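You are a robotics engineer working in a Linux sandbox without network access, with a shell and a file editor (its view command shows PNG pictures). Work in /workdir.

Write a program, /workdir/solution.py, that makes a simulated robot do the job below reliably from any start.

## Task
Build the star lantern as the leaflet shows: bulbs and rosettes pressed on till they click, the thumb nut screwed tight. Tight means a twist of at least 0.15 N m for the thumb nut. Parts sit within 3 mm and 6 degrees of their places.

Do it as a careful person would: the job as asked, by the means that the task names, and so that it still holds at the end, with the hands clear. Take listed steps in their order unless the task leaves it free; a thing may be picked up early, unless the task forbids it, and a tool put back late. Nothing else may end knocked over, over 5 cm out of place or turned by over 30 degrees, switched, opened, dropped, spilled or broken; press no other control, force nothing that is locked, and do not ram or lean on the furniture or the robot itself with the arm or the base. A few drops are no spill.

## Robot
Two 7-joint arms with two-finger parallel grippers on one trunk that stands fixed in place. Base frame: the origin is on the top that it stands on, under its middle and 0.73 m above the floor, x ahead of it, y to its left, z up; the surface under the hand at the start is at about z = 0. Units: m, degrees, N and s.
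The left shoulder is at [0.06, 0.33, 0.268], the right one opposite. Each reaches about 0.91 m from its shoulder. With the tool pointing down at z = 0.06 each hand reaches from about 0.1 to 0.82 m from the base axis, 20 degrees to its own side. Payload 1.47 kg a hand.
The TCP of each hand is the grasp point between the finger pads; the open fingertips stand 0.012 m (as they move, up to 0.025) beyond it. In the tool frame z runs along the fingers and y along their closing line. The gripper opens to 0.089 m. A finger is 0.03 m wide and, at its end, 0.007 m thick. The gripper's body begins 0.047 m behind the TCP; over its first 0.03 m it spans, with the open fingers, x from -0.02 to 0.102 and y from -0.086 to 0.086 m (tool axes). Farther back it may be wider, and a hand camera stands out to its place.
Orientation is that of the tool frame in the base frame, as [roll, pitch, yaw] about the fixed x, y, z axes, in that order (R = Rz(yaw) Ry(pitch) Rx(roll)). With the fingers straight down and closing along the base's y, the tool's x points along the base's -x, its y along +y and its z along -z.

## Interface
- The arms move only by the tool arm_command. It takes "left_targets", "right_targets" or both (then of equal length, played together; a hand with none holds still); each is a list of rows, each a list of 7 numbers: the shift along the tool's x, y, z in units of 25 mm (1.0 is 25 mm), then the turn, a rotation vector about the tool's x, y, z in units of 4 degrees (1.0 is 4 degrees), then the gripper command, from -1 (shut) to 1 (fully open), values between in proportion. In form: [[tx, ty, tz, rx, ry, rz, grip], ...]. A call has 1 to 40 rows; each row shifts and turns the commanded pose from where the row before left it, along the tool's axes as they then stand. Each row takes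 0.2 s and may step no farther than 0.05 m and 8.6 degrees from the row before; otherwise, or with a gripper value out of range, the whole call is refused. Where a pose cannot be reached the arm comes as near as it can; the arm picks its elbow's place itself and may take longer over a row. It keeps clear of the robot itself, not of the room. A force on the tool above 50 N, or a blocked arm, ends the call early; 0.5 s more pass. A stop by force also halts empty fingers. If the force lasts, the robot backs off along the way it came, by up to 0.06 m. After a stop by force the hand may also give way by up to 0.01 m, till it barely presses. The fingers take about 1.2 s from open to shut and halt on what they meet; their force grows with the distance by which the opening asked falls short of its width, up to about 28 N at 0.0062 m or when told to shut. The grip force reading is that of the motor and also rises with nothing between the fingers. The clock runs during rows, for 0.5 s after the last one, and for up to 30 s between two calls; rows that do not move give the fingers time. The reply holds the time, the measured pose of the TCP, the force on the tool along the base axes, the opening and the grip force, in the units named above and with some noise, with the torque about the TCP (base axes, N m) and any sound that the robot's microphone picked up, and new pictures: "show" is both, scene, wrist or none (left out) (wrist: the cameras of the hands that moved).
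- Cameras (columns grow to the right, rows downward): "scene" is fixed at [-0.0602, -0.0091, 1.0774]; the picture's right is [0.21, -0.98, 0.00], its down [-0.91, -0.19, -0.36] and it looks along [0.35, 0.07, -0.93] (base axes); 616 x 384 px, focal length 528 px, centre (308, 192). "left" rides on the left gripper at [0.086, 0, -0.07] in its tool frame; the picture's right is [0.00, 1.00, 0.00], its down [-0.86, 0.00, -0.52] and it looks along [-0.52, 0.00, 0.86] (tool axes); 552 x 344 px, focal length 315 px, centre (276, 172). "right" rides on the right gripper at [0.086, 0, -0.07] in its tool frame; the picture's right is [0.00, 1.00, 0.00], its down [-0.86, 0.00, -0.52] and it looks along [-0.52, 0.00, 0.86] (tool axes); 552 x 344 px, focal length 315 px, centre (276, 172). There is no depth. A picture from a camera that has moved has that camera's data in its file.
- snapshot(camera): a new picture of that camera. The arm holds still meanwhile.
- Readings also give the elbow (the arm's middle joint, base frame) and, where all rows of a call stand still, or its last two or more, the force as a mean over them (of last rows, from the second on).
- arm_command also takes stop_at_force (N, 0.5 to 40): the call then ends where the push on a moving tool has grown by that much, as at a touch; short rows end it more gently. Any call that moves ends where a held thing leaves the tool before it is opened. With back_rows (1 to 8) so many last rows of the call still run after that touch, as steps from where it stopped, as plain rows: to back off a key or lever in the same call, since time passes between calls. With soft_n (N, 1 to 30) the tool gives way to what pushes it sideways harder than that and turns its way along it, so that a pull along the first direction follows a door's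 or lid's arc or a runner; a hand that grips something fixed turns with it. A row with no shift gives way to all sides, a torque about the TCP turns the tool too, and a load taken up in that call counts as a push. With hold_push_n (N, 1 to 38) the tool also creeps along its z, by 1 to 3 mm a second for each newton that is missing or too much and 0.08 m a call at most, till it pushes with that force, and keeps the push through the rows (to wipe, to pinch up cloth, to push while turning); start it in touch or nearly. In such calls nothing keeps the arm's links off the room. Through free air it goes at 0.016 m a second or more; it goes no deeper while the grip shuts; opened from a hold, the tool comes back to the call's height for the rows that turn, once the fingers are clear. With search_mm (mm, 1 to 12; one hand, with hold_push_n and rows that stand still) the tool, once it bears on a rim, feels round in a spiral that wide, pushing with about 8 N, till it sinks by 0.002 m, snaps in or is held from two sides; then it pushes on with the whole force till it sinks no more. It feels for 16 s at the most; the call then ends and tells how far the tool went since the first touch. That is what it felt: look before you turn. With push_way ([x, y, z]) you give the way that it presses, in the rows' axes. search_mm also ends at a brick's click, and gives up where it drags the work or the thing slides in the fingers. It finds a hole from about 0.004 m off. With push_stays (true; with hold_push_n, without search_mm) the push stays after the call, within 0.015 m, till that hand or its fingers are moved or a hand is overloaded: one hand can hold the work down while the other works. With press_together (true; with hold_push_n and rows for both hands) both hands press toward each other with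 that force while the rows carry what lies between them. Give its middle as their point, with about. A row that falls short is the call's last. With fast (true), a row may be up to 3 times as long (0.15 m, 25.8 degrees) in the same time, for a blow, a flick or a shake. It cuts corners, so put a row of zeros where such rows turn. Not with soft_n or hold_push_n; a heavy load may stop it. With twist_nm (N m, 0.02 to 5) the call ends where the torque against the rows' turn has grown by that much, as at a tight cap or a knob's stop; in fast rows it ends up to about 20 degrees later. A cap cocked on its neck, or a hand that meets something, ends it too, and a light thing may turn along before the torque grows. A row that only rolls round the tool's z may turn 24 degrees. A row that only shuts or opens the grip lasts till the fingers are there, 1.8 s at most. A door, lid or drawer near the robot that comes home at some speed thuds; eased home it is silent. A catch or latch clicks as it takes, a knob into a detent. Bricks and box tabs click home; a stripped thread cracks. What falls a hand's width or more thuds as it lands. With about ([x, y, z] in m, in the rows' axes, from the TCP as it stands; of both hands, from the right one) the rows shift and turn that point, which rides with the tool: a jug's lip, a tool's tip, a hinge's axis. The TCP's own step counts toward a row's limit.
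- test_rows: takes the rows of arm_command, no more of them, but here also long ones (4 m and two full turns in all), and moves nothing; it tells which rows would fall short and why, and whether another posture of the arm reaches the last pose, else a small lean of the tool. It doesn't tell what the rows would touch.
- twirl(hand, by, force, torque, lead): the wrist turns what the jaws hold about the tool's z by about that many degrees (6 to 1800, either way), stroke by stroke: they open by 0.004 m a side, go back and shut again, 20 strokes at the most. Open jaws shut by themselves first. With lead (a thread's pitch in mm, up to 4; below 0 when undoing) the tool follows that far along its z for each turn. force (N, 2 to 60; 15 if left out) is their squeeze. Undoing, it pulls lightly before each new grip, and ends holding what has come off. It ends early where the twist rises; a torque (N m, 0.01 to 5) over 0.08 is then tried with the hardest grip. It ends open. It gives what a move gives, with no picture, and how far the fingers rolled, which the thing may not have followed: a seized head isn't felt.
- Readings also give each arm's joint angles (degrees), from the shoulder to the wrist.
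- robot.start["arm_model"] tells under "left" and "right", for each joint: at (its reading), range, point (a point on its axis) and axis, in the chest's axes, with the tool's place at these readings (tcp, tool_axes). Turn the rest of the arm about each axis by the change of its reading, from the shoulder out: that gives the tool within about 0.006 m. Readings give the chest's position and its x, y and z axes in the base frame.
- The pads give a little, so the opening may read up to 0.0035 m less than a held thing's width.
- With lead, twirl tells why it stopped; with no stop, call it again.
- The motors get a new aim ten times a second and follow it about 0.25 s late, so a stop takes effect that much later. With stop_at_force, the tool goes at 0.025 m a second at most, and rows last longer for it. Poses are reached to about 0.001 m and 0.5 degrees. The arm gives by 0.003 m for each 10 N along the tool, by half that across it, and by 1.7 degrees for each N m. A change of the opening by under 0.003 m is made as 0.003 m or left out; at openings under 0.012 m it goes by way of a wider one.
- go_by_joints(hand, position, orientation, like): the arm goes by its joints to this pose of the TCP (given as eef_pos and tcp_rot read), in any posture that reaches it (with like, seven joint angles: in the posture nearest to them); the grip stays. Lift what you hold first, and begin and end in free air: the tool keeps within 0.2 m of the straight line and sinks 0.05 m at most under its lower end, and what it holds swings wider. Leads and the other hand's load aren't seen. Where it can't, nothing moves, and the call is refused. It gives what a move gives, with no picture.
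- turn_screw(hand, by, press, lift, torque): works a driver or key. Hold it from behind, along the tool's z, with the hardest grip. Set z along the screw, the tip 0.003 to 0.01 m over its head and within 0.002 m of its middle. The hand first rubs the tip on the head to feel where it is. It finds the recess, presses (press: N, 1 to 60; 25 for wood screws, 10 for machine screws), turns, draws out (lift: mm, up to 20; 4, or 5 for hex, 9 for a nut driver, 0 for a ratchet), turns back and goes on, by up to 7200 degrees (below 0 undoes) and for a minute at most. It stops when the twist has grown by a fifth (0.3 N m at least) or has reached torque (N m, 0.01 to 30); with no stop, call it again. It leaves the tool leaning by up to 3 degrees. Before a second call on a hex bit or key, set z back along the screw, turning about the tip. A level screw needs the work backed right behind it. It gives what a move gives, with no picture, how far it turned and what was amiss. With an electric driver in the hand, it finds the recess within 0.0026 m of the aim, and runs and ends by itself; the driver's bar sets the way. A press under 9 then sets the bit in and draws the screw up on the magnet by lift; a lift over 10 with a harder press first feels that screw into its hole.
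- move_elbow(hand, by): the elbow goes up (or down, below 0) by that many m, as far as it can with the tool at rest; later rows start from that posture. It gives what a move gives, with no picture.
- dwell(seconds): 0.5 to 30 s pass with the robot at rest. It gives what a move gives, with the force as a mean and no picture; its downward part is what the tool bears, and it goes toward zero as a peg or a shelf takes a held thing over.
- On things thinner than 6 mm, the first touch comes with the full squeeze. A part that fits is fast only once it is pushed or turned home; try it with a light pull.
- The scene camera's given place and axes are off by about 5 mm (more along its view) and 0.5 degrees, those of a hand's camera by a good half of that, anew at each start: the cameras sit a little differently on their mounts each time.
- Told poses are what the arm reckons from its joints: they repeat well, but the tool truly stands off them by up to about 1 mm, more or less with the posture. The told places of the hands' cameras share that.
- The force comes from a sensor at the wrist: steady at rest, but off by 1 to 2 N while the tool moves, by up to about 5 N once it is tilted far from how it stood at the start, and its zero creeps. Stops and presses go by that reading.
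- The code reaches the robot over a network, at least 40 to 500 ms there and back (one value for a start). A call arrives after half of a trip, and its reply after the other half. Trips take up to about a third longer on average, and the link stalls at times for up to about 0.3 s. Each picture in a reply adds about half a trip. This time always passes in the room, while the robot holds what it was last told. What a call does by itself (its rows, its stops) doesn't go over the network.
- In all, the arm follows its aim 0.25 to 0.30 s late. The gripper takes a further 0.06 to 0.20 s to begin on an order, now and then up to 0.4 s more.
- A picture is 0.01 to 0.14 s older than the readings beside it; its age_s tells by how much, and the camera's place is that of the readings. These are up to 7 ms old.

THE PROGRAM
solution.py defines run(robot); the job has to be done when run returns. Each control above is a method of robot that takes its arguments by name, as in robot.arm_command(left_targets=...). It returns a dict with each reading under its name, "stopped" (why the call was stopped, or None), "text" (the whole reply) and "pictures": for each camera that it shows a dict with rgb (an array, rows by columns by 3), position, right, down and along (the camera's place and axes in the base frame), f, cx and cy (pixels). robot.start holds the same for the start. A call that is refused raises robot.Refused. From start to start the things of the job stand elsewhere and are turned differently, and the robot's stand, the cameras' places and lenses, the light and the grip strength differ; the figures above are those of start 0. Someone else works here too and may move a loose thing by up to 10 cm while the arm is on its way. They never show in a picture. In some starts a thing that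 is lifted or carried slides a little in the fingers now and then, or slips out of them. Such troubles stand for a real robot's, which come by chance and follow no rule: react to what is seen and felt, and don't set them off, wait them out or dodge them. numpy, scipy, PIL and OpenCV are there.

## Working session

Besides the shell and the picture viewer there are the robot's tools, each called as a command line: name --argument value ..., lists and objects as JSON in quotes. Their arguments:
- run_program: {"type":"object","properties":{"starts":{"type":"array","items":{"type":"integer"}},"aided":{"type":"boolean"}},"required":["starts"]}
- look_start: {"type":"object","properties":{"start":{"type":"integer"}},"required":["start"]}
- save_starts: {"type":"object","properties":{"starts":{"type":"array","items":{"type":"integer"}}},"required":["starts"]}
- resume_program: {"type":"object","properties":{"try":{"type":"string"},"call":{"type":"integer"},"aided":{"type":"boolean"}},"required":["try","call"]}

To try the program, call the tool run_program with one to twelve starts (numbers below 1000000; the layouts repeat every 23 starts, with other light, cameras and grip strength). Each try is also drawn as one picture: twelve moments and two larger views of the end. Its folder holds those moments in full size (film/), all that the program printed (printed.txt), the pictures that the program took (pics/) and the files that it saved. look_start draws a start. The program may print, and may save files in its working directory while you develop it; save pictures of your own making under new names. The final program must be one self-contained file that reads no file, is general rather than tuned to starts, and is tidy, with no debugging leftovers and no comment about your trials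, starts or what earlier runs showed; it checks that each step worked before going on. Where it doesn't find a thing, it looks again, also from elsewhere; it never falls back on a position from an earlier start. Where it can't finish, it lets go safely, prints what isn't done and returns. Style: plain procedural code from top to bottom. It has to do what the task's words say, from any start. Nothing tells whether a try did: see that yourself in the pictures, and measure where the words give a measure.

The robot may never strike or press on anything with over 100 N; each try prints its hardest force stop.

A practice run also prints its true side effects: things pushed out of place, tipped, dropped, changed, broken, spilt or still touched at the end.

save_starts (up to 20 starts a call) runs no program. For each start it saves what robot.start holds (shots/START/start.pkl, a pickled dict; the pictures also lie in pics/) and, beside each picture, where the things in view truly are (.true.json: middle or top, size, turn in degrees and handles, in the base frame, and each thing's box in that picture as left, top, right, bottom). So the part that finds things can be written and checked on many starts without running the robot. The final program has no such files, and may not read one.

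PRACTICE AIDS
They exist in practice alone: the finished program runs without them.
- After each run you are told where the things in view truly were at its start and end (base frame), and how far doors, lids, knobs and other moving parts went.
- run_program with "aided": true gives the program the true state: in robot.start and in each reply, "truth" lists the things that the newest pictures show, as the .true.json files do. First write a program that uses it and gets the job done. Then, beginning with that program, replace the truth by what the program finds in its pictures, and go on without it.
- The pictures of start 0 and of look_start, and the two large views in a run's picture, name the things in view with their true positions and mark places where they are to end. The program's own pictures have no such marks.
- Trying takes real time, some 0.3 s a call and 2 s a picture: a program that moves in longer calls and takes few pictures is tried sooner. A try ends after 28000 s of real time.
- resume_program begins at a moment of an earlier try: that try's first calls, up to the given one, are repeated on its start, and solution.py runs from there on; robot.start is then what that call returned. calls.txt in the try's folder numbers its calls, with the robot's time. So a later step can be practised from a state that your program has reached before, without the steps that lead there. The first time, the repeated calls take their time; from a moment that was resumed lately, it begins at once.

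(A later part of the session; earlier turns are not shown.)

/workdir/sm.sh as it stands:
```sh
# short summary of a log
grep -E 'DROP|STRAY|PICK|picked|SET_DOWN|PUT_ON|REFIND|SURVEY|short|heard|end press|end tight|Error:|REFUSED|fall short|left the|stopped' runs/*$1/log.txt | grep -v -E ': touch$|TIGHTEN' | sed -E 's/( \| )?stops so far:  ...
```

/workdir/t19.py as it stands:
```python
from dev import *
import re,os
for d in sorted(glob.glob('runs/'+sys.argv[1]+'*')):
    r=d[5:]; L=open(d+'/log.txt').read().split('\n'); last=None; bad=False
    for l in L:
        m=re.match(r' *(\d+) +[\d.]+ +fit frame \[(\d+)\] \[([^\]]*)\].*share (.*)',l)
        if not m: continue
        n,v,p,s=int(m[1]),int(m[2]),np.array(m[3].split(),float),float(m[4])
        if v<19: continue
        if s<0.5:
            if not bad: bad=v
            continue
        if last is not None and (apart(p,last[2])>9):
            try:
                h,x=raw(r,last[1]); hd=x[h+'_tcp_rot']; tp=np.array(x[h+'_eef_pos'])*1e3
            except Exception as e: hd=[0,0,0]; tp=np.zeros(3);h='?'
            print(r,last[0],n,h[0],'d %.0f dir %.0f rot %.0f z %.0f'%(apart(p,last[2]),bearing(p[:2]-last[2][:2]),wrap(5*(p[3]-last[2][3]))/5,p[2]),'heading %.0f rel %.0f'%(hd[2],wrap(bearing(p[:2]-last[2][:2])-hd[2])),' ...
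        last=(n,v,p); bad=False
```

run_program --starts '[40,41,42,43,44,45,46,47,48,49,50,51]'

```text
start 40: the program ran to its end; ended at 1912 s after 1284 calls; force stops 0; side effects: none; picture: runs/027_start40/film.png
truly, at the start (base frame, m): lantern frame middle [0.362, 0.028, 0.029], turned -90.0 degrees; star point middle [0.169, 0.041, 0.019], turned -72.0 degrees; star point middle [0.405, -0.169, 0.019], turned -132.0 degrees; star point middle [0.29, -0.267, 0.019], turned 23.0 degrees; star point middle [0.183, -0.226, 0.019], turned -75.0 degrees; star point middle [0.282, -0.393, 0.019], turned 19.0 degrees; centre disc middle [0.53, -0.341, 0.006], turned -98.0 degrees; plug-in bulb middle [0.392, 0.226, 0.007], turned 24.0 degrees; rosette middle [0.349, 0.378, 0.009], turned -166.0 degrees; plug-in bulb middle [0.124, 0.262, 0.007], turned 73.0 degrees; rosette middle [0.053, 0.201, 0.009], turned 133.0 degrees; plug-in bulb middle [0.187, 0.124, 0.007], turned -11.0 degrees; rosette middle [0.396, 0.291, 0.009], turned 8.0 degrees; plug-in bulb middle [0.552, 0.347, 0.007], turned 41.0 degrees; rosette middle [0.418, 0.378, 0.009], turned -161.0 degrees; plug-in bulb middle [0.178, 0.231, 0.007], turned -30.0 degrees
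truly, at the end (base frame, m): lantern frame middle [0.36, 0.031, 0.029], turned -71.0 degrees; star point middle [0.169, 0.041, 0.019], turned -72.0 degrees; star point middle [0.405, -0.169, 0.019], turned -132.0 degrees; star point middle [0.29, -0.267, 0.019], turned 23.0 degrees; star point middle [0.183, -0.226, 0.019], turned -75.0 degrees; star point middle [0.282, -0.393, 0.019], turned 19.0 degrees; centre disc middle [0.53, -0.341, 0.006], turned -98.0 degrees; plug-in bulb middle [0.381, -0.01, 0.02], turned -44.0 degrees; rosette middle [0.349, 0.378, 0.009], turned -166.0 degrees; plug-in bulb middle [0.125, 0.286, 0.007], turned -4.0 degrees; rosette middle [0.053, 0.201, 0.009], turned 133.0 degrees; plug-in bulb middle [0.397, 0.044, 0.02], turned -2.0 degrees; rosette middle [0.396, 0.291, 0.009], turned 8.0 degrees; plug-in bulb middle [0.324, -0.012, 0.02], turned -23.0 degrees; rosette middle [0.418, 0.378, 0.009], turned -161.0 degrees; plug-in bulb middle [0.305, 0.041, 0.02], turned -10.0 degrees
Not finished: a bulb will not go on. Not mounted: bulb (1), star point (5), rosette (5), centre disc (1), thumb nut (1).
filled 4 cpu 84

start 41: the program ran to its end; ended at 2601 s after 1530 calls; force stops 0; side effects: none; picture: runs/027_start41/film.png
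truly, at the start (base frame, m): lantern frame middle [0.369, -0.054, 0.029], turned -94.0 degrees; star point middle [0.491, -0.403, 0.019], turned -158.0 degrees; star point middle [0.249, -0.288, 0.019], turned 91.0 degrees; star point middle [0.149, -0.219, 0.019], turned 52.0 degrees; star point middle [0.369, -0.269, 0.019], turned -23.0 degrees; star point middle [0.351, -0.442, 0.019], turned -176.0 degrees; centre disc middle [0.194, -0.385, 0.006], turned 20.0 degrees; plug-in bulb middle [0.316, 0.118, 0.007], turned -40.0 degrees; rosette middle [0.253, 0.172, 0.009], turned -56.0 degrees; plug-in bulb middle [0.364, 0.13, 0.007], turned -61.0 degrees; rosette middle [0.441, 0.107, 0.009], turned 20.0 degrees; plug-in bulb middle [0.357, 0.34, 0.007], turned -11.0 degrees; rosette middle [0.148, -0.032, 0.009], turned 173.0 degrees; plug-in bulb middle [0.277, 0.245, 0.007], turned 125.0 degrees; rosette middle [0.397, 0.209, 0.009], turned -93.0 degrees; thumb nut middle [0.455, -0.269, 0.012], turned 82.0 degrees
truly, at the end (base frame, m): lantern frame middle [0.363, -0.054, 0.029], turned -74.0 degrees; star point middle [0.298, -0.036, 0.025], turned 159.0 degrees; star point middle [0.412, -0.041, 0.025], turned 16.0 degrees; star point middle [0.357, 0.003, 0.025], turned 87.0 degrees; star point middle [0.387, -0.107, 0.025], turned -57.0 degrees; star point middle [0.317, -0.104, 0.025], turned -129.0 degrees; centre disc middle [0.194, -0.385, 0.006], turned 20.0 degrees; rosette middle [0.269, -0.08, 0.015], turned 143.0 degrees; rosette middle [0.305, 0.017, 0.015], turned -98.0 degrees; rosette middle [0.436, -0.087, 0.015], turned 29.0 degrees; rosette middle [0.147, -0.322, 0.009], turned -11.0 degrees; thumb nut middle [0.455, -0.269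, 0.012], turned 82.0 degrees; lower pole middle [0.377, 0.487, 0.042], turned -94.0 degrees; collar middle [0.288, 0.494, 0.007], turned -94.0 degrees; slotted hub middle [0.29, 0.399, 0.011], turned -94.0 degrees
KeyError: 'too long'
filled 14 cpu 100

start 42: the program ran to its end; ended at 1024 s after 662 calls; force stops 0; side effects: none; picture: runs/027_start42/film.png
truly, at the start (base frame, m): lantern frame middle [0.349, -0.024, 0.029], turned -96.0 degrees; star point middle [0.227, -0.231, 0.019], turned -17.0 degrees; star point middle [0.441, -0.362, 0.019], turned 75.0 degrees; star point middle [0.292, -0.418, 0.019], turned 72.0 degrees; star point middle [0.365, -0.193, 0.019], turned 162.0 degrees; star point middle [0.152, -0.115, 0.019], turned -101.0 degrees; centre disc middle [-0.005, -0.236, 0.006], turned 143.0 degrees; plug-in bulb middle [0.333, 0.2, 0.007], turned -111.0 degrees; rosette middle [0.413, 0.347, 0.009], turned -94.0 degrees; plug-in bulb middle [0.396, 0.271, 0.007], turned -60.0 degrees; rosette middle [0.125, -0.011, 0.009], turned 43.0 degrees; plug-in bulb middle [0.287, 0.167, 0.007], turned -110.0 degrees; rosette middle [0.295, 0.345, 0.009], turned 61.0 degrees; plug-in bulb middle [0.347, 0.318, 0.007], turned 112.0 degrees; rosette middle [0.431, 0.131, 0.009], turned 66.0 degrees; plug-in bulb middle [0.166, 0.146, 0.007], turned -146.0 degrees
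truly, at the end (base frame, m): lantern frame middle [0.345, -0.017, 0.029], turned -74.0 degrees; star point middle [0.371, -0.069, 0.025], turned -56.0 degrees; star point middle [0.338, 0.041, 0.025], turned 88.0 degrees; star point middle [0.395, -0.002, 0.025], turned 17.0 degrees; star point middle [0.28, 0.001, 0.025], turned 160.0 degrees; star point middle [0.3, -0.067, 0.025], turned -128.0 degrees; centre disc middle [-0.046, -0.196, 0.006], turned 143.0 degrees; rosette middle [0.287, 0.053, 0.015], turned -90.0 degrees; rosette middle [0.419, -0.049, 0.015], turned 67.0 degrees; rosette middle [0.39, 0.05, 0.015], turned 23.0 degrees; rosette middle [0.252, -0.044, 0.015], turned 23.0 degrees; rosette middle [0.334, -0.107, 0.015], turned 161.0 degrees; thumb nut middle [0.379, -0.266, 0.012], turned 55.0 degrees; lower pole middle [0.37, 0.517, 0.042], turned -96.0 degrees; collar middle [0.28, 0.526, 0.007], turned -96.0 degrees; slotted hub middle [0.281, 0.43, 0.011], turned -96.0 degrees
Not finished: there is no room to set down a centre disc. Not mounted: centre disc (1), thumb nut (1).
filled 15 cpu 80

start 43: the program ran to its end; ended at 1079 s after 759 calls; force stops 0; side effects: none; picture: runs/027_start43/film.png
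truly, at the start (base frame, m): lantern frame middle [0.361, 0.013, 0.029], turned -83.0 degrees; star point middle [0.165, -0.103, 0.019], turned 19.0 degrees; star point middle [0.391, -0.363, 0.019], turned -164.0 degrees; star point middle [0.24, -0.404, 0.019], turned -69.0 degrees; star point middle [0.32, -0.262, 0.019], turned -149.0 degrees; star point middle [0.043, -0.119, 0.019], turned -102.0 degrees; centre disc middle [0.626, -0.219, 0.006], turned -176.0 degrees; plug-in bulb middle [0.372, 0.335, 0.007], turned 163.0 degrees; rosette middle [0.119, 0.05, 0.009], turned -58.0 degrees; plug-in bulb middle [0.49, 0.36, 0.007], turned 52.0 degrees; rosette middle [0.283, 0.166, 0.009], turned -106.0 degrees; plug-in bulb middle [0.157, -0.026, 0.007], turned -38.0 degrees; rosette middle [0.343, 0.281, 0.009], turned 98.0 degrees; rosette middle [0.149, 0.198, 0.009], turned -56.0 degrees; plug-in bulb middle [0.323, 0.351, 0.007], turned -125.0 degrees; rosette middle [0.382, 0.2, 0.009], turned -127.0 degrees
truly, at the end (base frame, m): lantern frame middle [0.358, 0.009, 0.029], turned -66.0 degrees; star point middle [0.404, 0.031, 0.025], turned 24.0 degrees; star point middle [0.389, -0.038, 0.025], turned -48.0 degrees; star point middle [0.29, 0.018, 0.025], turned 168.0 degrees; star point middle [0.32, -0.047, 0.025], turned -120.0 degrees; star point middle [0.343, 0.065, 0.025], turned 96.0 degrees; centre disc middle [0.349, 0.006, 0.039], turned -129.0 degrees; rosette middle [0.269, -0.031, 0.015], turned -109.0 degrees; rosette middle [0.359, -0.082, 0.015], turned -144.0 degrees; rosette middle [0.436, -0.012, 0.015], turned 116.0 degrees; rosette middle [0.29, 0.071, 0.015], turned -73.0 degrees; rosette middle [0.393, 0.082, 0.015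], turned -52.0 degrees; thumb nut middle [0.35, 0.006, 0.057], turned 68.0 degrees; lower pole middle [0.266, 0.546, 0.042], turned -83.0 degrees; upper pole middle [0.355, 0.556, 0.063], turned -83.0 degrees; slotted hub middle [0.197, 0.442, 0.011], turned -83.0 degrees
The lantern is built.
filled 17 cpu 53

start 44: the program ran to its end; ended at 1560 s after 835 calls; force stops 0; side effects: none; picture: runs/027_start44/film.png
truly, at the start (base frame, m): lantern frame middle [0.376, -0.009, 0.029], turned -96.0 degrees; star point middle [0.128, 0.157, 0.019], turned -162.0 degrees; star point middle [0.138, 0.029, 0.019], turned -147.0 degrees; star point middle [0.345, -0.206, 0.019], turned -34.0 degrees; star point middle [0.342, -0.345, 0.019], turned -25.0 degrees; star point middle [0.112, -0.189, 0.019], turned -140.0 degrees; centre disc middle [0.474, -0.314, 0.006], turned -27.0 degrees; plug-in bulb middle [0.225, 0.206, 0.007], turned -93.0 degrees; rosette middle [0.3, 0.353, 0.009], turned -145.0 degrees; plug-in bulb middle [0.18, 0.313, 0.007], turned 82.0 degrees; rosette middle [0.307, 0.255, 0.009], turned -115.0 degrees; plug-in bulb middle [0.244, -0.226, 0.007], turned 65.0 degrees; rosette middle [0.425, 0.225, 0.009], turned 64.0 degrees; plug-in bulb middle [0.389, 0.161, 0.007], turned 119.0 degrees; rosette middle [0.295, 0.184, 0.009], turned -33.0 degrees; plug-in bulb middle [0.253, 0.256, 0.007], turned -9.0 degrees
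truly, at the end (base frame, m): lantern frame middle [0.367, -0.011, 0.029], turned -76.0 degrees; star point middle [0.39, -0.064, 0.025], turned -58.0 degrees; star point middle [0.319, -0.059, 0.025], turned -130.0 degrees; star point middle [0.416, 0.001, 0.025], turned 14.0 degrees; star point middle [0.302, 0.009, 0.025], turned 159.0 degrees; star point middle [0.362, 0.047, 0.025], turned 86.0 degrees; centre disc middle [0.358, -0.014, 0.039], turned 0.0 degrees; rosette middle [0.311, 0.061, 0.015], turned 157.0 degrees; rosette middle [0.273, -0.035, 0.015], turned -146.0 degrees; rosette middle [0.352, -0.101, 0.015], turned -80.0 degrees; rosette middle [0.414, 0.054, 0.015], turned -42.0 degrees; rosette middle [0.44, -0.046, 0.015], turned 34.0 degrees; thumb nut middle [0.358, -0.013, 0.057], turned -13.0 degrees; slotted hub middle [0.307, 0.445, 0.011], turned -96.0 degrees
The lantern is built.
filled 17 cpu 64

start 45: the program ran to its end; ended at 1205 s after 823 calls; force stops 0; side effects: none; picture: runs/027_start45/film.png
truly, at the start (base frame, m): lantern frame middle [0.369, 0.066, 0.029], turned -86.0 degrees; star point middle [0.244, -0.266, 0.019], turned -86.0 degrees; star point middle [0.229, -0.124, 0.019], turned -3.0 degrees; star point middle [0.247, -0.378, 0.019], turned -40.0 degrees; star point middle [0.595, -0.216, 0.019], turned -162.0 degrees; star point middle [0.456, -0.114, 0.019], turned -26.0 degrees; centre disc middle [0.346, -0.245, 0.006], turned -177.0 degrees; plug-in bulb middle [0.304, 0.356, 0.007], turned 176.0 degrees; rosette middle [0.143, 0.07, 0.009], turned -131.0 degrees; plug-in bulb middle [0.239, 0.311, 0.007], turned 56.0 degrees; rosette middle [0.414, 0.388, 0.009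], turned -81.0 degrees; plug-in bulb middle [0.144, -0.021, 0.007], turned 126.0 degrees; rosette middle [0.282, 0.247, 0.009], turned 58.0 degrees; plug-in bulb middle [0.302, 0.442, 0.007], turned 92.0 degrees; rosette middle [0.397, 0.311, 0.009], turned 17.0 degrees; plug-in bulb middle [0.154, 0.132, 0.007], turned 80.0 degrees
truly, at the end (base frame, m): lantern frame middle [0.307, 0.098, 0.029], turned -68.0 degrees; star point middle [0.267, 0.044, 0.025], turned -122.0 degrees; star point middle [0.337, 0.049, 0.025], turned -50.0 degrees; star point middle [0.241, 0.11, 0.025], turned 166.0 degrees; star point middle [0.355, 0.117, 0.025], turned 22.0 degrees; star point middle [0.295, 0.155, 0.025], turned 94.0 degrees; centre disc middle [0.299, 0.094, 0.039], turned -151.0 degrees; rosette middle [0.242, 0.162, 0.015], turned 29.0 degrees; rosette middle [0.217, 0.062, 0.015], turned 121.0 degrees; rosette middle [0.305, 0.007, 0.015], turned 18.0 degrees; rosette middle [0.384, 0.074, 0.015], turned 47.0 degrees; rosette middle [0.345, 0.17, 0.015], turned -102.0 degrees; thumb nut middle [0.299, 0.095, 0.057], turned -106.0 degrees; slotted hub middle [0.233, 0.494, 0.011], turned -87.0 degrees; hub cover middle [0.333, 0.499, 0.004], turned -87.0 degrees
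The lantern is built.
filled 17 cpu 60

start 46: the program ran to its end; ended at 1351 s after 919 calls; force stops 0; side effects: none; picture: runs/027_start46/film.png
truly, at the start (base frame, m): lantern frame middle [0.35, 0.098, 0.029], turned -84.0 degrees; star point middle [0.383, -0.225, 0.019], turned 2.0 degrees; star point middle [0.132, -0.033, 0.019], turned -92.0 degrees; star point middle [0.273, -0.361, 0.019], turned -167.0 degrees; star point middle [0.412, -0.071, 0.019], turned 8.0 degrees; star point middle [0.166, -0.156, 0.019], turned -110.0 degrees; centre disc middle [0.398, -0.372, 0.006], turned 48.0 degrees; plug-in bulb middle [0.213, 0.441, 0.007], turned -107.0 degrees; rosette middle [0.234, 0.292, 0.009], turned -133.0 degrees; plug-in bulb middle [0.216, 0.229, 0.007], turned 48.0 degrees; rosette middle [0.514, 0.468, 0.009], turned -152.0 degrees; plug-in bulb middle [0.126, 0.199, 0.007], turned 57.0 degrees; rosette middle [0.38, 0.469, 0.009], turned -144.0 degrees; plug-in bulb middle [0.429, 0.358, 0.007], turned 37.0 degrees; rosette middle [0.088, 0.13, 0.009], turned -43.0 degrees; plug-in bulb middle [0.39, 0.319, 0.007], turned -23.0 degrees
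truly, at the end (base frame, m): lantern frame middle [0.331, 0.099, 0.029], turned -70.0 degrees; star point middle [0.32, 0.156, 0.025], turned 92.0 degrees; star point middle [0.379, 0.117, 0.025], turned 20.0 degrees; star point middle [0.265, 0.112, 0.025], turned 164.0 degrees; star point middle [0.359, 0.05, 0.025], turned -52.0 degrees; star point middle [0.289, 0.046, 0.025], turned -124.0 degrees; centre disc middle [0.323, 0.097, 0.039], turned 80.0 degrees; rosette middle [0.268, 0.165, 0.015], turned 9.0 degrees; rosette middle [0.326, 0.008, 0.015], turned -121.0 degrees; rosette middle [0.371, 0.169, 0.015], turned 106.0 degrees; rosette middle [0.24, 0.066, 0.015], turned 111.0 degrees; rosette middle [0.407, 0.072, 0.015], turned -104.0 degrees; thumb nut middle [0.322, 0.096, 0.057], turned -81.0 degrees; lower pole middle [0.244, 0.619, 0.042], turned -83.0 degrees; upper pole middle [0.333, 0.629, 0.063], turned -83.0 degrees; slotted hub middle [0.175, 0.515, 0.011], turned -83.0 degrees
The lantern is built.
filled 17 cpu 71

start 47: the program ran to its end; ended at 1408 s after 784 calls; force stops 0; side effects: none; picture: runs/027_start47/film.png
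truly, at the start (base frame, m): lantern frame middle [0.272, 0.054, 0.029], turned 176.0 degrees; star point middle [0.285, -0.182, 0.019], turned -167.0 degrees; star point middle [0.384, -0.414, 0.019], turned 16.0 degrees; star point middle [0.394, -0.173, 0.019], turned 82.0 degrees; star point middle [0.559, -0.329, 0.019], turned -152.0 degrees; centre disc middle [0.227, -0.408, 0.006], turned -76.0 degrees; plug-in bulb middle [0.235, 0.303, 0.007], turned 176.0 degrees; rosette middle [0.306, 0.299, 0.009], turned 98.0 degrees; plug-in bulb middle [0.338, 0.357, 0.007], turned 131.0 degrees; plug-in bulb middle [0.419, 0.3, 0.007], turned 76.0 degrees; rosette middle [0.448, 0.173, 0.009], turned 41.0 degrees; plug-in bulb middle [0.478, 0.413, 0.007], turned 174.0 degrees; rosette middle [0.59, 0.286, 0.009], turned 123.0 degrees; plug-in bulb middle [0.18, 0.394, 0.007], turned 175.0 degrees; rosette middle [0.485, 0.347, 0.009], turned 44.0 degrees; thumb nut middle [0.495, -0.25, 0.012], turned 106.0 degrees
truly, at the end (base frame, m): lantern frame middle [0.27, 0.058, 0.029], turned 145.0 degrees; star point middle [0.24, 0.017, 0.025], turned -125.0 degrees; star point middle [0.332, 0.085, 0.025], turned 19.0 degrees; star point middle [0.274, 0.126, 0.025], turned 91.0 degrees; star point middle [0.31, 0.017, 0.025], turned -53.0 degrees; star point middle [0.217, 0.083, 0.025], turned 163.0 degrees; centre disc middle [0.275, 0.065, 0.039], turned 38.0 degrees; rosette middle [0.325, 0.137, 0.015], turned 18.0 degrees; rosette middle [0.222, 0.136, 0.015], turned 51.0 degrees; rosette middle [0.191, 0.037, 0.015], turned 75.0 degrees; rosette middle [0.276, -0.022, 0.015], turned 79.0 degrees; rosette middle [0.359, 0.039, 0.015], turned -19.0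 degrees; thumb nut middle [0.275, 0.066, 0.057], turned 128.0 degrees; lower pole middle [0.347, 0.546, 0.042], turned -90.0 degrees; slotted hub middle [0.267, 0.451, 0.011], turned -90.0 degrees; upper pole middle [0.437, 0.545, 0.063], turned -90.0 degrees
The lantern is built.
filled 17 cpu 57

start 48: the program ran to its end; ended at 1176 s after 762 calls; force stops 0; side effects: none; picture: runs/027_start48/film.png
truly, at the start (base frame, m): lantern frame middle [0.386, -0.013, 0.029], turned -88.0 degrees; star point middle [0.584, -0.306, 0.019], turned 13.0 degrees; star point middle [0.327, -0.412, 0.019], turned 41.0 degrees; star point middle [0.148, -0.208, 0.019], turned -105.0 degrees; star point middle [0.404, -0.223, 0.019], turned -1.0 degrees; star point middle [0.19, -0.08, 0.019], turned -171.0 degrees; centre disc middle [0.284, -0.273, 0.006], turned -130.0 degrees; plug-in bulb middle [0.224, 0.202, 0.007], turned -86.0 degrees; rosette middle [0.33, 0.287, 0.009], turned -147.0 degrees; rosette middle [0.181, 0.047, 0.009], turned -45.0 degrees; plug-in bulb middle [0.34, 0.341, 0.007], turned -43.0 degrees; rosette middle [0.158, 0.153, 0.009], turned 158.0 degrees; plug-in bulb middle [0.165, -0.022, 0.007], turned 31.0 degrees; rosette middle [0.43, 0.267, 0.009], turned 150.0 degrees; plug-in bulb middle [0.276, 0.262, 0.007], turned -130.0 degrees; rosette middle [0.4, 0.183, 0.009], turned 152.0 degrees
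truly, at the end (base frame, m): lantern frame middle [0.384, -0.012, 0.029], turned -68.0 degrees; star point middle [0.372, 0.045, 0.025], turned 94.0 degrees; star point middle [0.414, -0.061, 0.025], turned -51.0 degrees; star point middle [0.344, -0.065, 0.025], turned -122.0 degrees; star point middle [0.432, 0.007, 0.025], turned 22.0 degrees; star point middle [0.319, 0.0, 0.025], turned 166.0 degrees; centre disc middle [0.376, -0.016, 0.039], turned -127.0 degrees; rosette middle [0.32, 0.053, 0.015], turned -123.0 degrees; rosette middle [0.423, 0.059, 0.015], turned -18.0 degrees; rosette middle [0.294, -0.047, 0.015], turned 180.0 degrees; rosette middle [0.461, -0.037, 0.015], turned -135.0 degrees; rosette middle [0.381, -0.103, 0.015], turned 141.0 degrees; thumb nut middle [0.376, -0.015, 0.057], turned 173.0 degrees; lower pole middle [0.331, 0.52, 0.042], turned -88.0 degrees; collar middle [0.241, 0.518, 0.007], turned -88.0 degrees; slotted hub middle [0.254, 0.423, 0.011], turned -88.0 degrees
The lantern is built.
filled 17 cpu 52

start 49: the simulator could not run this start; take another

start 50: the program ran to its end; ended at 1220 s after 811 calls; force stops 0; side effects: none; picture: runs/027_start50/film.png
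truly, at the start (base frame, m): lantern frame middle [0.348, -0.034, 0.029], turned -91.0 degrees; star point middle [0.13, -0.012, 0.019], turned 178.0 degrees; star point middle [0.491, -0.369, 0.019], turned -99.0 degrees; star point middle [0.218, -0.407, 0.019], turned 93.0 degrees; star point middle [0.36, -0.2, 0.019], turned 10.0 degrees; star point middle [0.354, -0.297, 0.019], turned 25.0 degrees; centre disc middle [0.316, -0.449, 0.006], turned 56.0 degrees; plug-in bulb middle [0.363, 0.347, 0.007], turned 176.0 degrees; rosette middle [0.185, 0.347, 0.009], turned 76.0 degrees; plug-in bulb middle [0.228, 0.117, 0.007], turned 167.0 degrees; rosette middle [0.39, 0.285, 0.009], turned -106.0 degrees; rosette middle [0.309, 0.361, 0.009], turned -85.0 degrees; plug-in bulb middle [0.043, 0.14, 0.007], turned -68.0 degrees; rosette middle [0.433, 0.134, 0.009], turned 108.0 degrees; plug-in bulb middle [0.329, 0.18, 0.007], turned 81.0 degrees; rosette middle [0.489, 0.298, 0.009], turned -141.0 degrees
truly, at the end (base frame, m): lantern frame middle [0.342, -0.033, 0.029], turned -72.0 degrees; star point middle [0.277, -0.017, 0.025], turned 162.0 degrees; star point middle [0.369, -0.084, 0.025], turned -54.0 degrees; star point middle [0.299, -0.084, 0.025], turned -126.0 degrees; star point middle [0.391, -0.017, 0.025], turned 18.0 degrees; star point middle [0.334, 0.024, 0.025], turned 90.0 degrees; centre disc middle [0.334, -0.035, 0.039], turned 55.0 degrees; rosette middle [0.282, 0.036, 0.015], turned 6.0 degrees; rosette middle [0.334, -0.124, 0.015], turned -121.0 degrees; rosette middle [0.418, -0.062, 0.015], turned -147.0 degrees; rosette middle [0.25, -0.063, 0.015], turned 81.0 degrees; rosette middle [0.385, 0.036, 0.015], turned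 137.0 degrees; thumb nut middle [0.334, -0.036, 0.057], turned -115.0 degrees; lower pole middle [0.322, 0.526, 0.042], turned -91.0 degrees; upper pole middle [0.412, 0.525, 0.063], turned -91.0 degrees; stand foot middle [0.343, 0.676, 0.021], turned -91.0 degrees
The lantern is built.
filled 17 cpu 54

start 51: the program ran to its end; ended at 1097 s after 756 calls; force stops 0; side effects: none; picture: runs/027_start51/film.png
truly, at the start (base frame, m): lantern frame middle [0.374, -0.015, 0.029], turned -87.0 degrees; star point middle [0.145, 0.095, 0.019], turned 3.0 degrees; star point middle [0.289, -0.263, 0.019], turned -150.0 degrees; star point middle [0.3, -0.364, 0.019], turned -19.0 degrees; star point middle [0.398, -0.244, 0.019], turned 98.0 degrees; star point middle [0.441, -0.4, 0.019], turned -51.0 degrees; centre disc middle [0.158, -0.274, 0.006], turned 24.0 degrees; plug-in bulb middle [0.363, 0.288, 0.007], turned -57.0 degrees; rosette middle [0.118, 0.215, 0.009], turned 121.0 degrees; plug-in bulb middle [0.44, 0.247, 0.007], turned 39.0 degrees; rosette middle [0.43, 0.348, 0.009], turned -118.0 degrees; plug-in bulb middle [0.204, -0.004, 0.007], turned 82.0 degrees; rosette middle [0.284, 0.264, 0.009], turned 13.0 degrees; plug-in bulb middle [0.191, 0.205, 0.007], turned -87.0 degrees; rosette middle [0.197, 0.306, 0.009], turned 99.0 degrees; plug-in bulb middle [0.355, 0.235, 0.007], turned -81.0 degrees
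truly, at the end (base frame, m): lantern frame middle [0.369, -0.009, 0.029], turned -68.0 degrees; star point middle [0.399, -0.059, 0.025], turned -50.0 degrees; star point middle [0.328, -0.063, 0.025], turned -122.0 degrees; star point middle [0.416, 0.01, 0.025], turned 21.0 degrees; star point middle [0.357, 0.048, 0.025], turned 93.0 degrees; star point middle [0.303, 0.002, 0.025], turned 166.0 degrees; centre disc middle [0.361, -0.012, 0.039], turned 65.0 degrees; rosette middle [0.407, 0.062, 0.015], turned -167.0 degrees; rosette middle [0.366, -0.1, 0.015], turned -162.0 degrees; rosette middle [0.446, -0.034, 0.015], turned -1.0 degrees; rosette middle [0.279, -0.045, 0.015], turned 121.0 degrees; rosette middle [0.304, 0.055, 0.015], turned 147.0 degrees; thumb nut middle [0.36, -0.012, 0.057], turned 10.0 degrees; lower pole middle [0.306, 0.528, 0.042], turned -87.0 degrees; collar middle [0.216, 0.523, 0.007], turned -87.0 degrees; upper pole middle [0.395, 0.533, 0.063], turned -87.0 degrees
The lantern is built.
filled 17 cpu 53
```

```bash
cd /workdir; for s in 40 41 42; do echo "== $s"; bash sm.sh 027_start$s 2600; done; python3 t19.py 027
```

```text
== 40
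SURVEY 0 REFIND | 75 bul(177,125) r dn | 93 bul(240,185) r on s3.5 snap25 | 127 bul(382,225) r dn | 144 bul(240,185) r on s1.2 s1.7 snap28 | 179 bul(170,236) l dn | 196 bul(420,200) l dn | 211 bul(225,-115) l on s2.7 snap19 | 242 bul(122,252) unreach SLIP@265 FAIL 275 PICK RESCUE [126.7 282.8 15. ] lean 97 score 0.82 SURVEY 0 | 313 bul(544,341) l dn | 335 bul(285,-160) l dn | 352 bul(240,-130) l on s2.2 snap18 | 383 bul(123,279) unreach FAIL | 419 bul(123,277) unreach FAIL | 449 bul(123,278) unreach FAIL | 478 bul(123,278) unreach FAIL 515 PICK RESCUE [123.8 286.8 15. ] lean 97 score 0.72 SURVEY 0 | 552 bul(123,279) unreach FAIL | 577 bul(123,277) unreach FAIL | 606 bul(123,277) unreach FAIL | 633 bul(123,277) unreach FAIL 671 PICK RESCUE [124. 286.8 15. ] lean 100 score 0.71 SURVEY 0 | 708 bul(122,278) unreach FAIL | 739 bul(123,277) unreach FAIL | 768 bul(123,277) unreach FAIL | 795 bul(123,277) unreach FAIL 833 PICK RESCUE [123.6 286.9 15. ] lean 92 score 0.78 unreach SURVEY 0 | 878 bul(122,279) unreach FAIL | 911 bul(123,277) unreach FAIL | 938 bul(123,277) unreach FAIL | 968 bul(122,277) unreach FAIL 1003 PICK RESCUE [123.9 286.9 15. ] lean 96 score 0.76 SURVEY 0 | 1040 bul(123,279) unreach FAIL | 1071 bul(122,278) unreach FAIL | 1100 bul(122,278) unreach FAIL | 1129 bul(123,278) unreach FAIL 1166 PICK RESCUE [123.7 287. 15. ] lean 98 score 0.76 SURVEY 0 | 1203 bul(123,279) unreach FAIL | 1228 bul(122,278) unreach FAIL | 1253 bul(123,278) unreach FAIL 

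== 41
SURVEY 0 REFIND | 75 bul(287,238) r dn | 92 bul(315,230) r dn | 109 bul(150,95) r on s2.2 snap26 | 142 bul(356,140) l dn | 160 bul(120,-130) l on s1.2 s1.7 snap14 | 194 bul(310,125) l dn | 211 bul(120,-130) FAIL | 220 bul(348,339) FAIL | 223 bul(76,178) l dn | 239 bul(345,140) l dn | 256 bul(345,140) l on s0.7 s1.2 snap24 | 292 bul(124,-127) FAIL | 300 bul(166,-162) l on s0.8 s1.2 snap18 | 335 bul(347,340) l dn | 351 bul(345,140) l dn | 368 bul(120,-130) l on s2.4 snap27 | 406 sta(141,-223) l dn | 424 sta(210,-160) l on s1.6 | 445 sta(357,-266) l on s0.7 | 466 sta(356,-441) r on s1.6 | 489 sta(495,-399) r on SLIP@500 512 PICK RESCUE [282.6 -38. 15. ] lean 20 score 0.64 dn | 543 sta(180,-145) l on s1.6 | 564 sta(249,-294) l dn | 580 sta(345,-265) l on s1.1 | 605 ros(253,173) r on s3.5 snap10 | 628 ros(275,314) r on s6.7 s1.8 s2.9 snap3 | 652 ros(441,105) r on s2.8 snap16 | 676 ros(396,209) r on s2.5 snap9 | 698 ros(149,-31) l on SLIP@710 SURVEY 0 | 747 ros(144,-323) unreach FAIL | 775 ros(147,-321) unreach FAIL | 808 ros(147,-321) unreach FAIL | 841 ros(147,-321) unreach FAIL 882 PICK RESCUE [ 147.1 -321.8 15. ] lean 178 score 0.98 unreach SURVEY 0 | 945 ros(143,-323) unreach FAIL | 971 ros(147,-321) unreach FAIL | 1004 ros(147,-321) unreach FAIL | 1033 ros(147,-321) unreach FAIL 1074 PICK RESCUE [ 146.9 -321.9 15. ] lean 177 score 0.98 unreach SURVEY 0 | 1142 ros(143,-323) unreach FAIL | 1168 ros(147,-321) unreach FAIL | 1201 ros(147,-321) unreach FAIL | 1234 ros(147,-321) unreach FAIL 1275 PICK RESCUE [ 147.1 -321.7 15. ] lean 178 score 0.98 unreach SURVEY 0 | 1342 ros(143,-323) unreach FAIL | 1368 ros(147,-321) unreach FAIL | 1401 ros(147,-321) unreach refused unreach FAIL | 1428 ros(147,-321) unreach FAIL 1465 PICK RESCUE [ 146.8 -321.6 15. ] lean 178 score 0.98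 unreach SURVEY 0 KeyError: 'too long' 

== 42
SURVEY 0 REFIND | 75 bul(351,306) l dn refused | 91 bul(405,200) l on s3.2 snap23 | 124 bul(391,278) l dn | 141 bul(420,245) l on s2.5 snap28 | 174 bul(174,152) r dn | 192 bul(195,140) r on s3.2 snap24 | 224 bul(290,176) l dn | 242 bul(420,245) l on s3.2 snap21 | 274 bul(335,210) l dn | 290 bul(405,245) l on s0.8 s1.2 snap21 | 329 sta(373,-196) l on s1.5 | 350 sta(440,-372) r on s1.5 | 374 sta(290,-426) r on s1.5 | 395 sta(220,-229) l dn | 412 sta(270,-220) l on s1.6 | 433 sta(153,-108) l on s1.0 | 458 ros(296,345) l on s6.6 s1.5 s2.0 snap9 | 482 ros(432,131) l on s2.4 snap8 | 505 ros(415,347) l on s6.2 s1.3 s2.1 snap11 | 529 ros(125,-11) l on s6.2 s0.9 s1.5 snap8 | 553 ros(96,218) r dn | 573 ros(315,245) r on s2.8 snap9 | 599 cen(-6,-239) unreach FAIL | 620 cen(-4,-236) unreach FAIL | 636 cen(-4,-236) 645 . arm_c r [ -5.8 -235.4 42.8] F [-0.2, -0.4, -0.8] w 53.2 right hand out of reach, approached as far as the arm can: row 2 (row 2: the a r dn 

027_start45 65 73 l d 67 dir 148 rot -5 z -0 heading 174 rel -26 tool from centre 1 dir -45 
```

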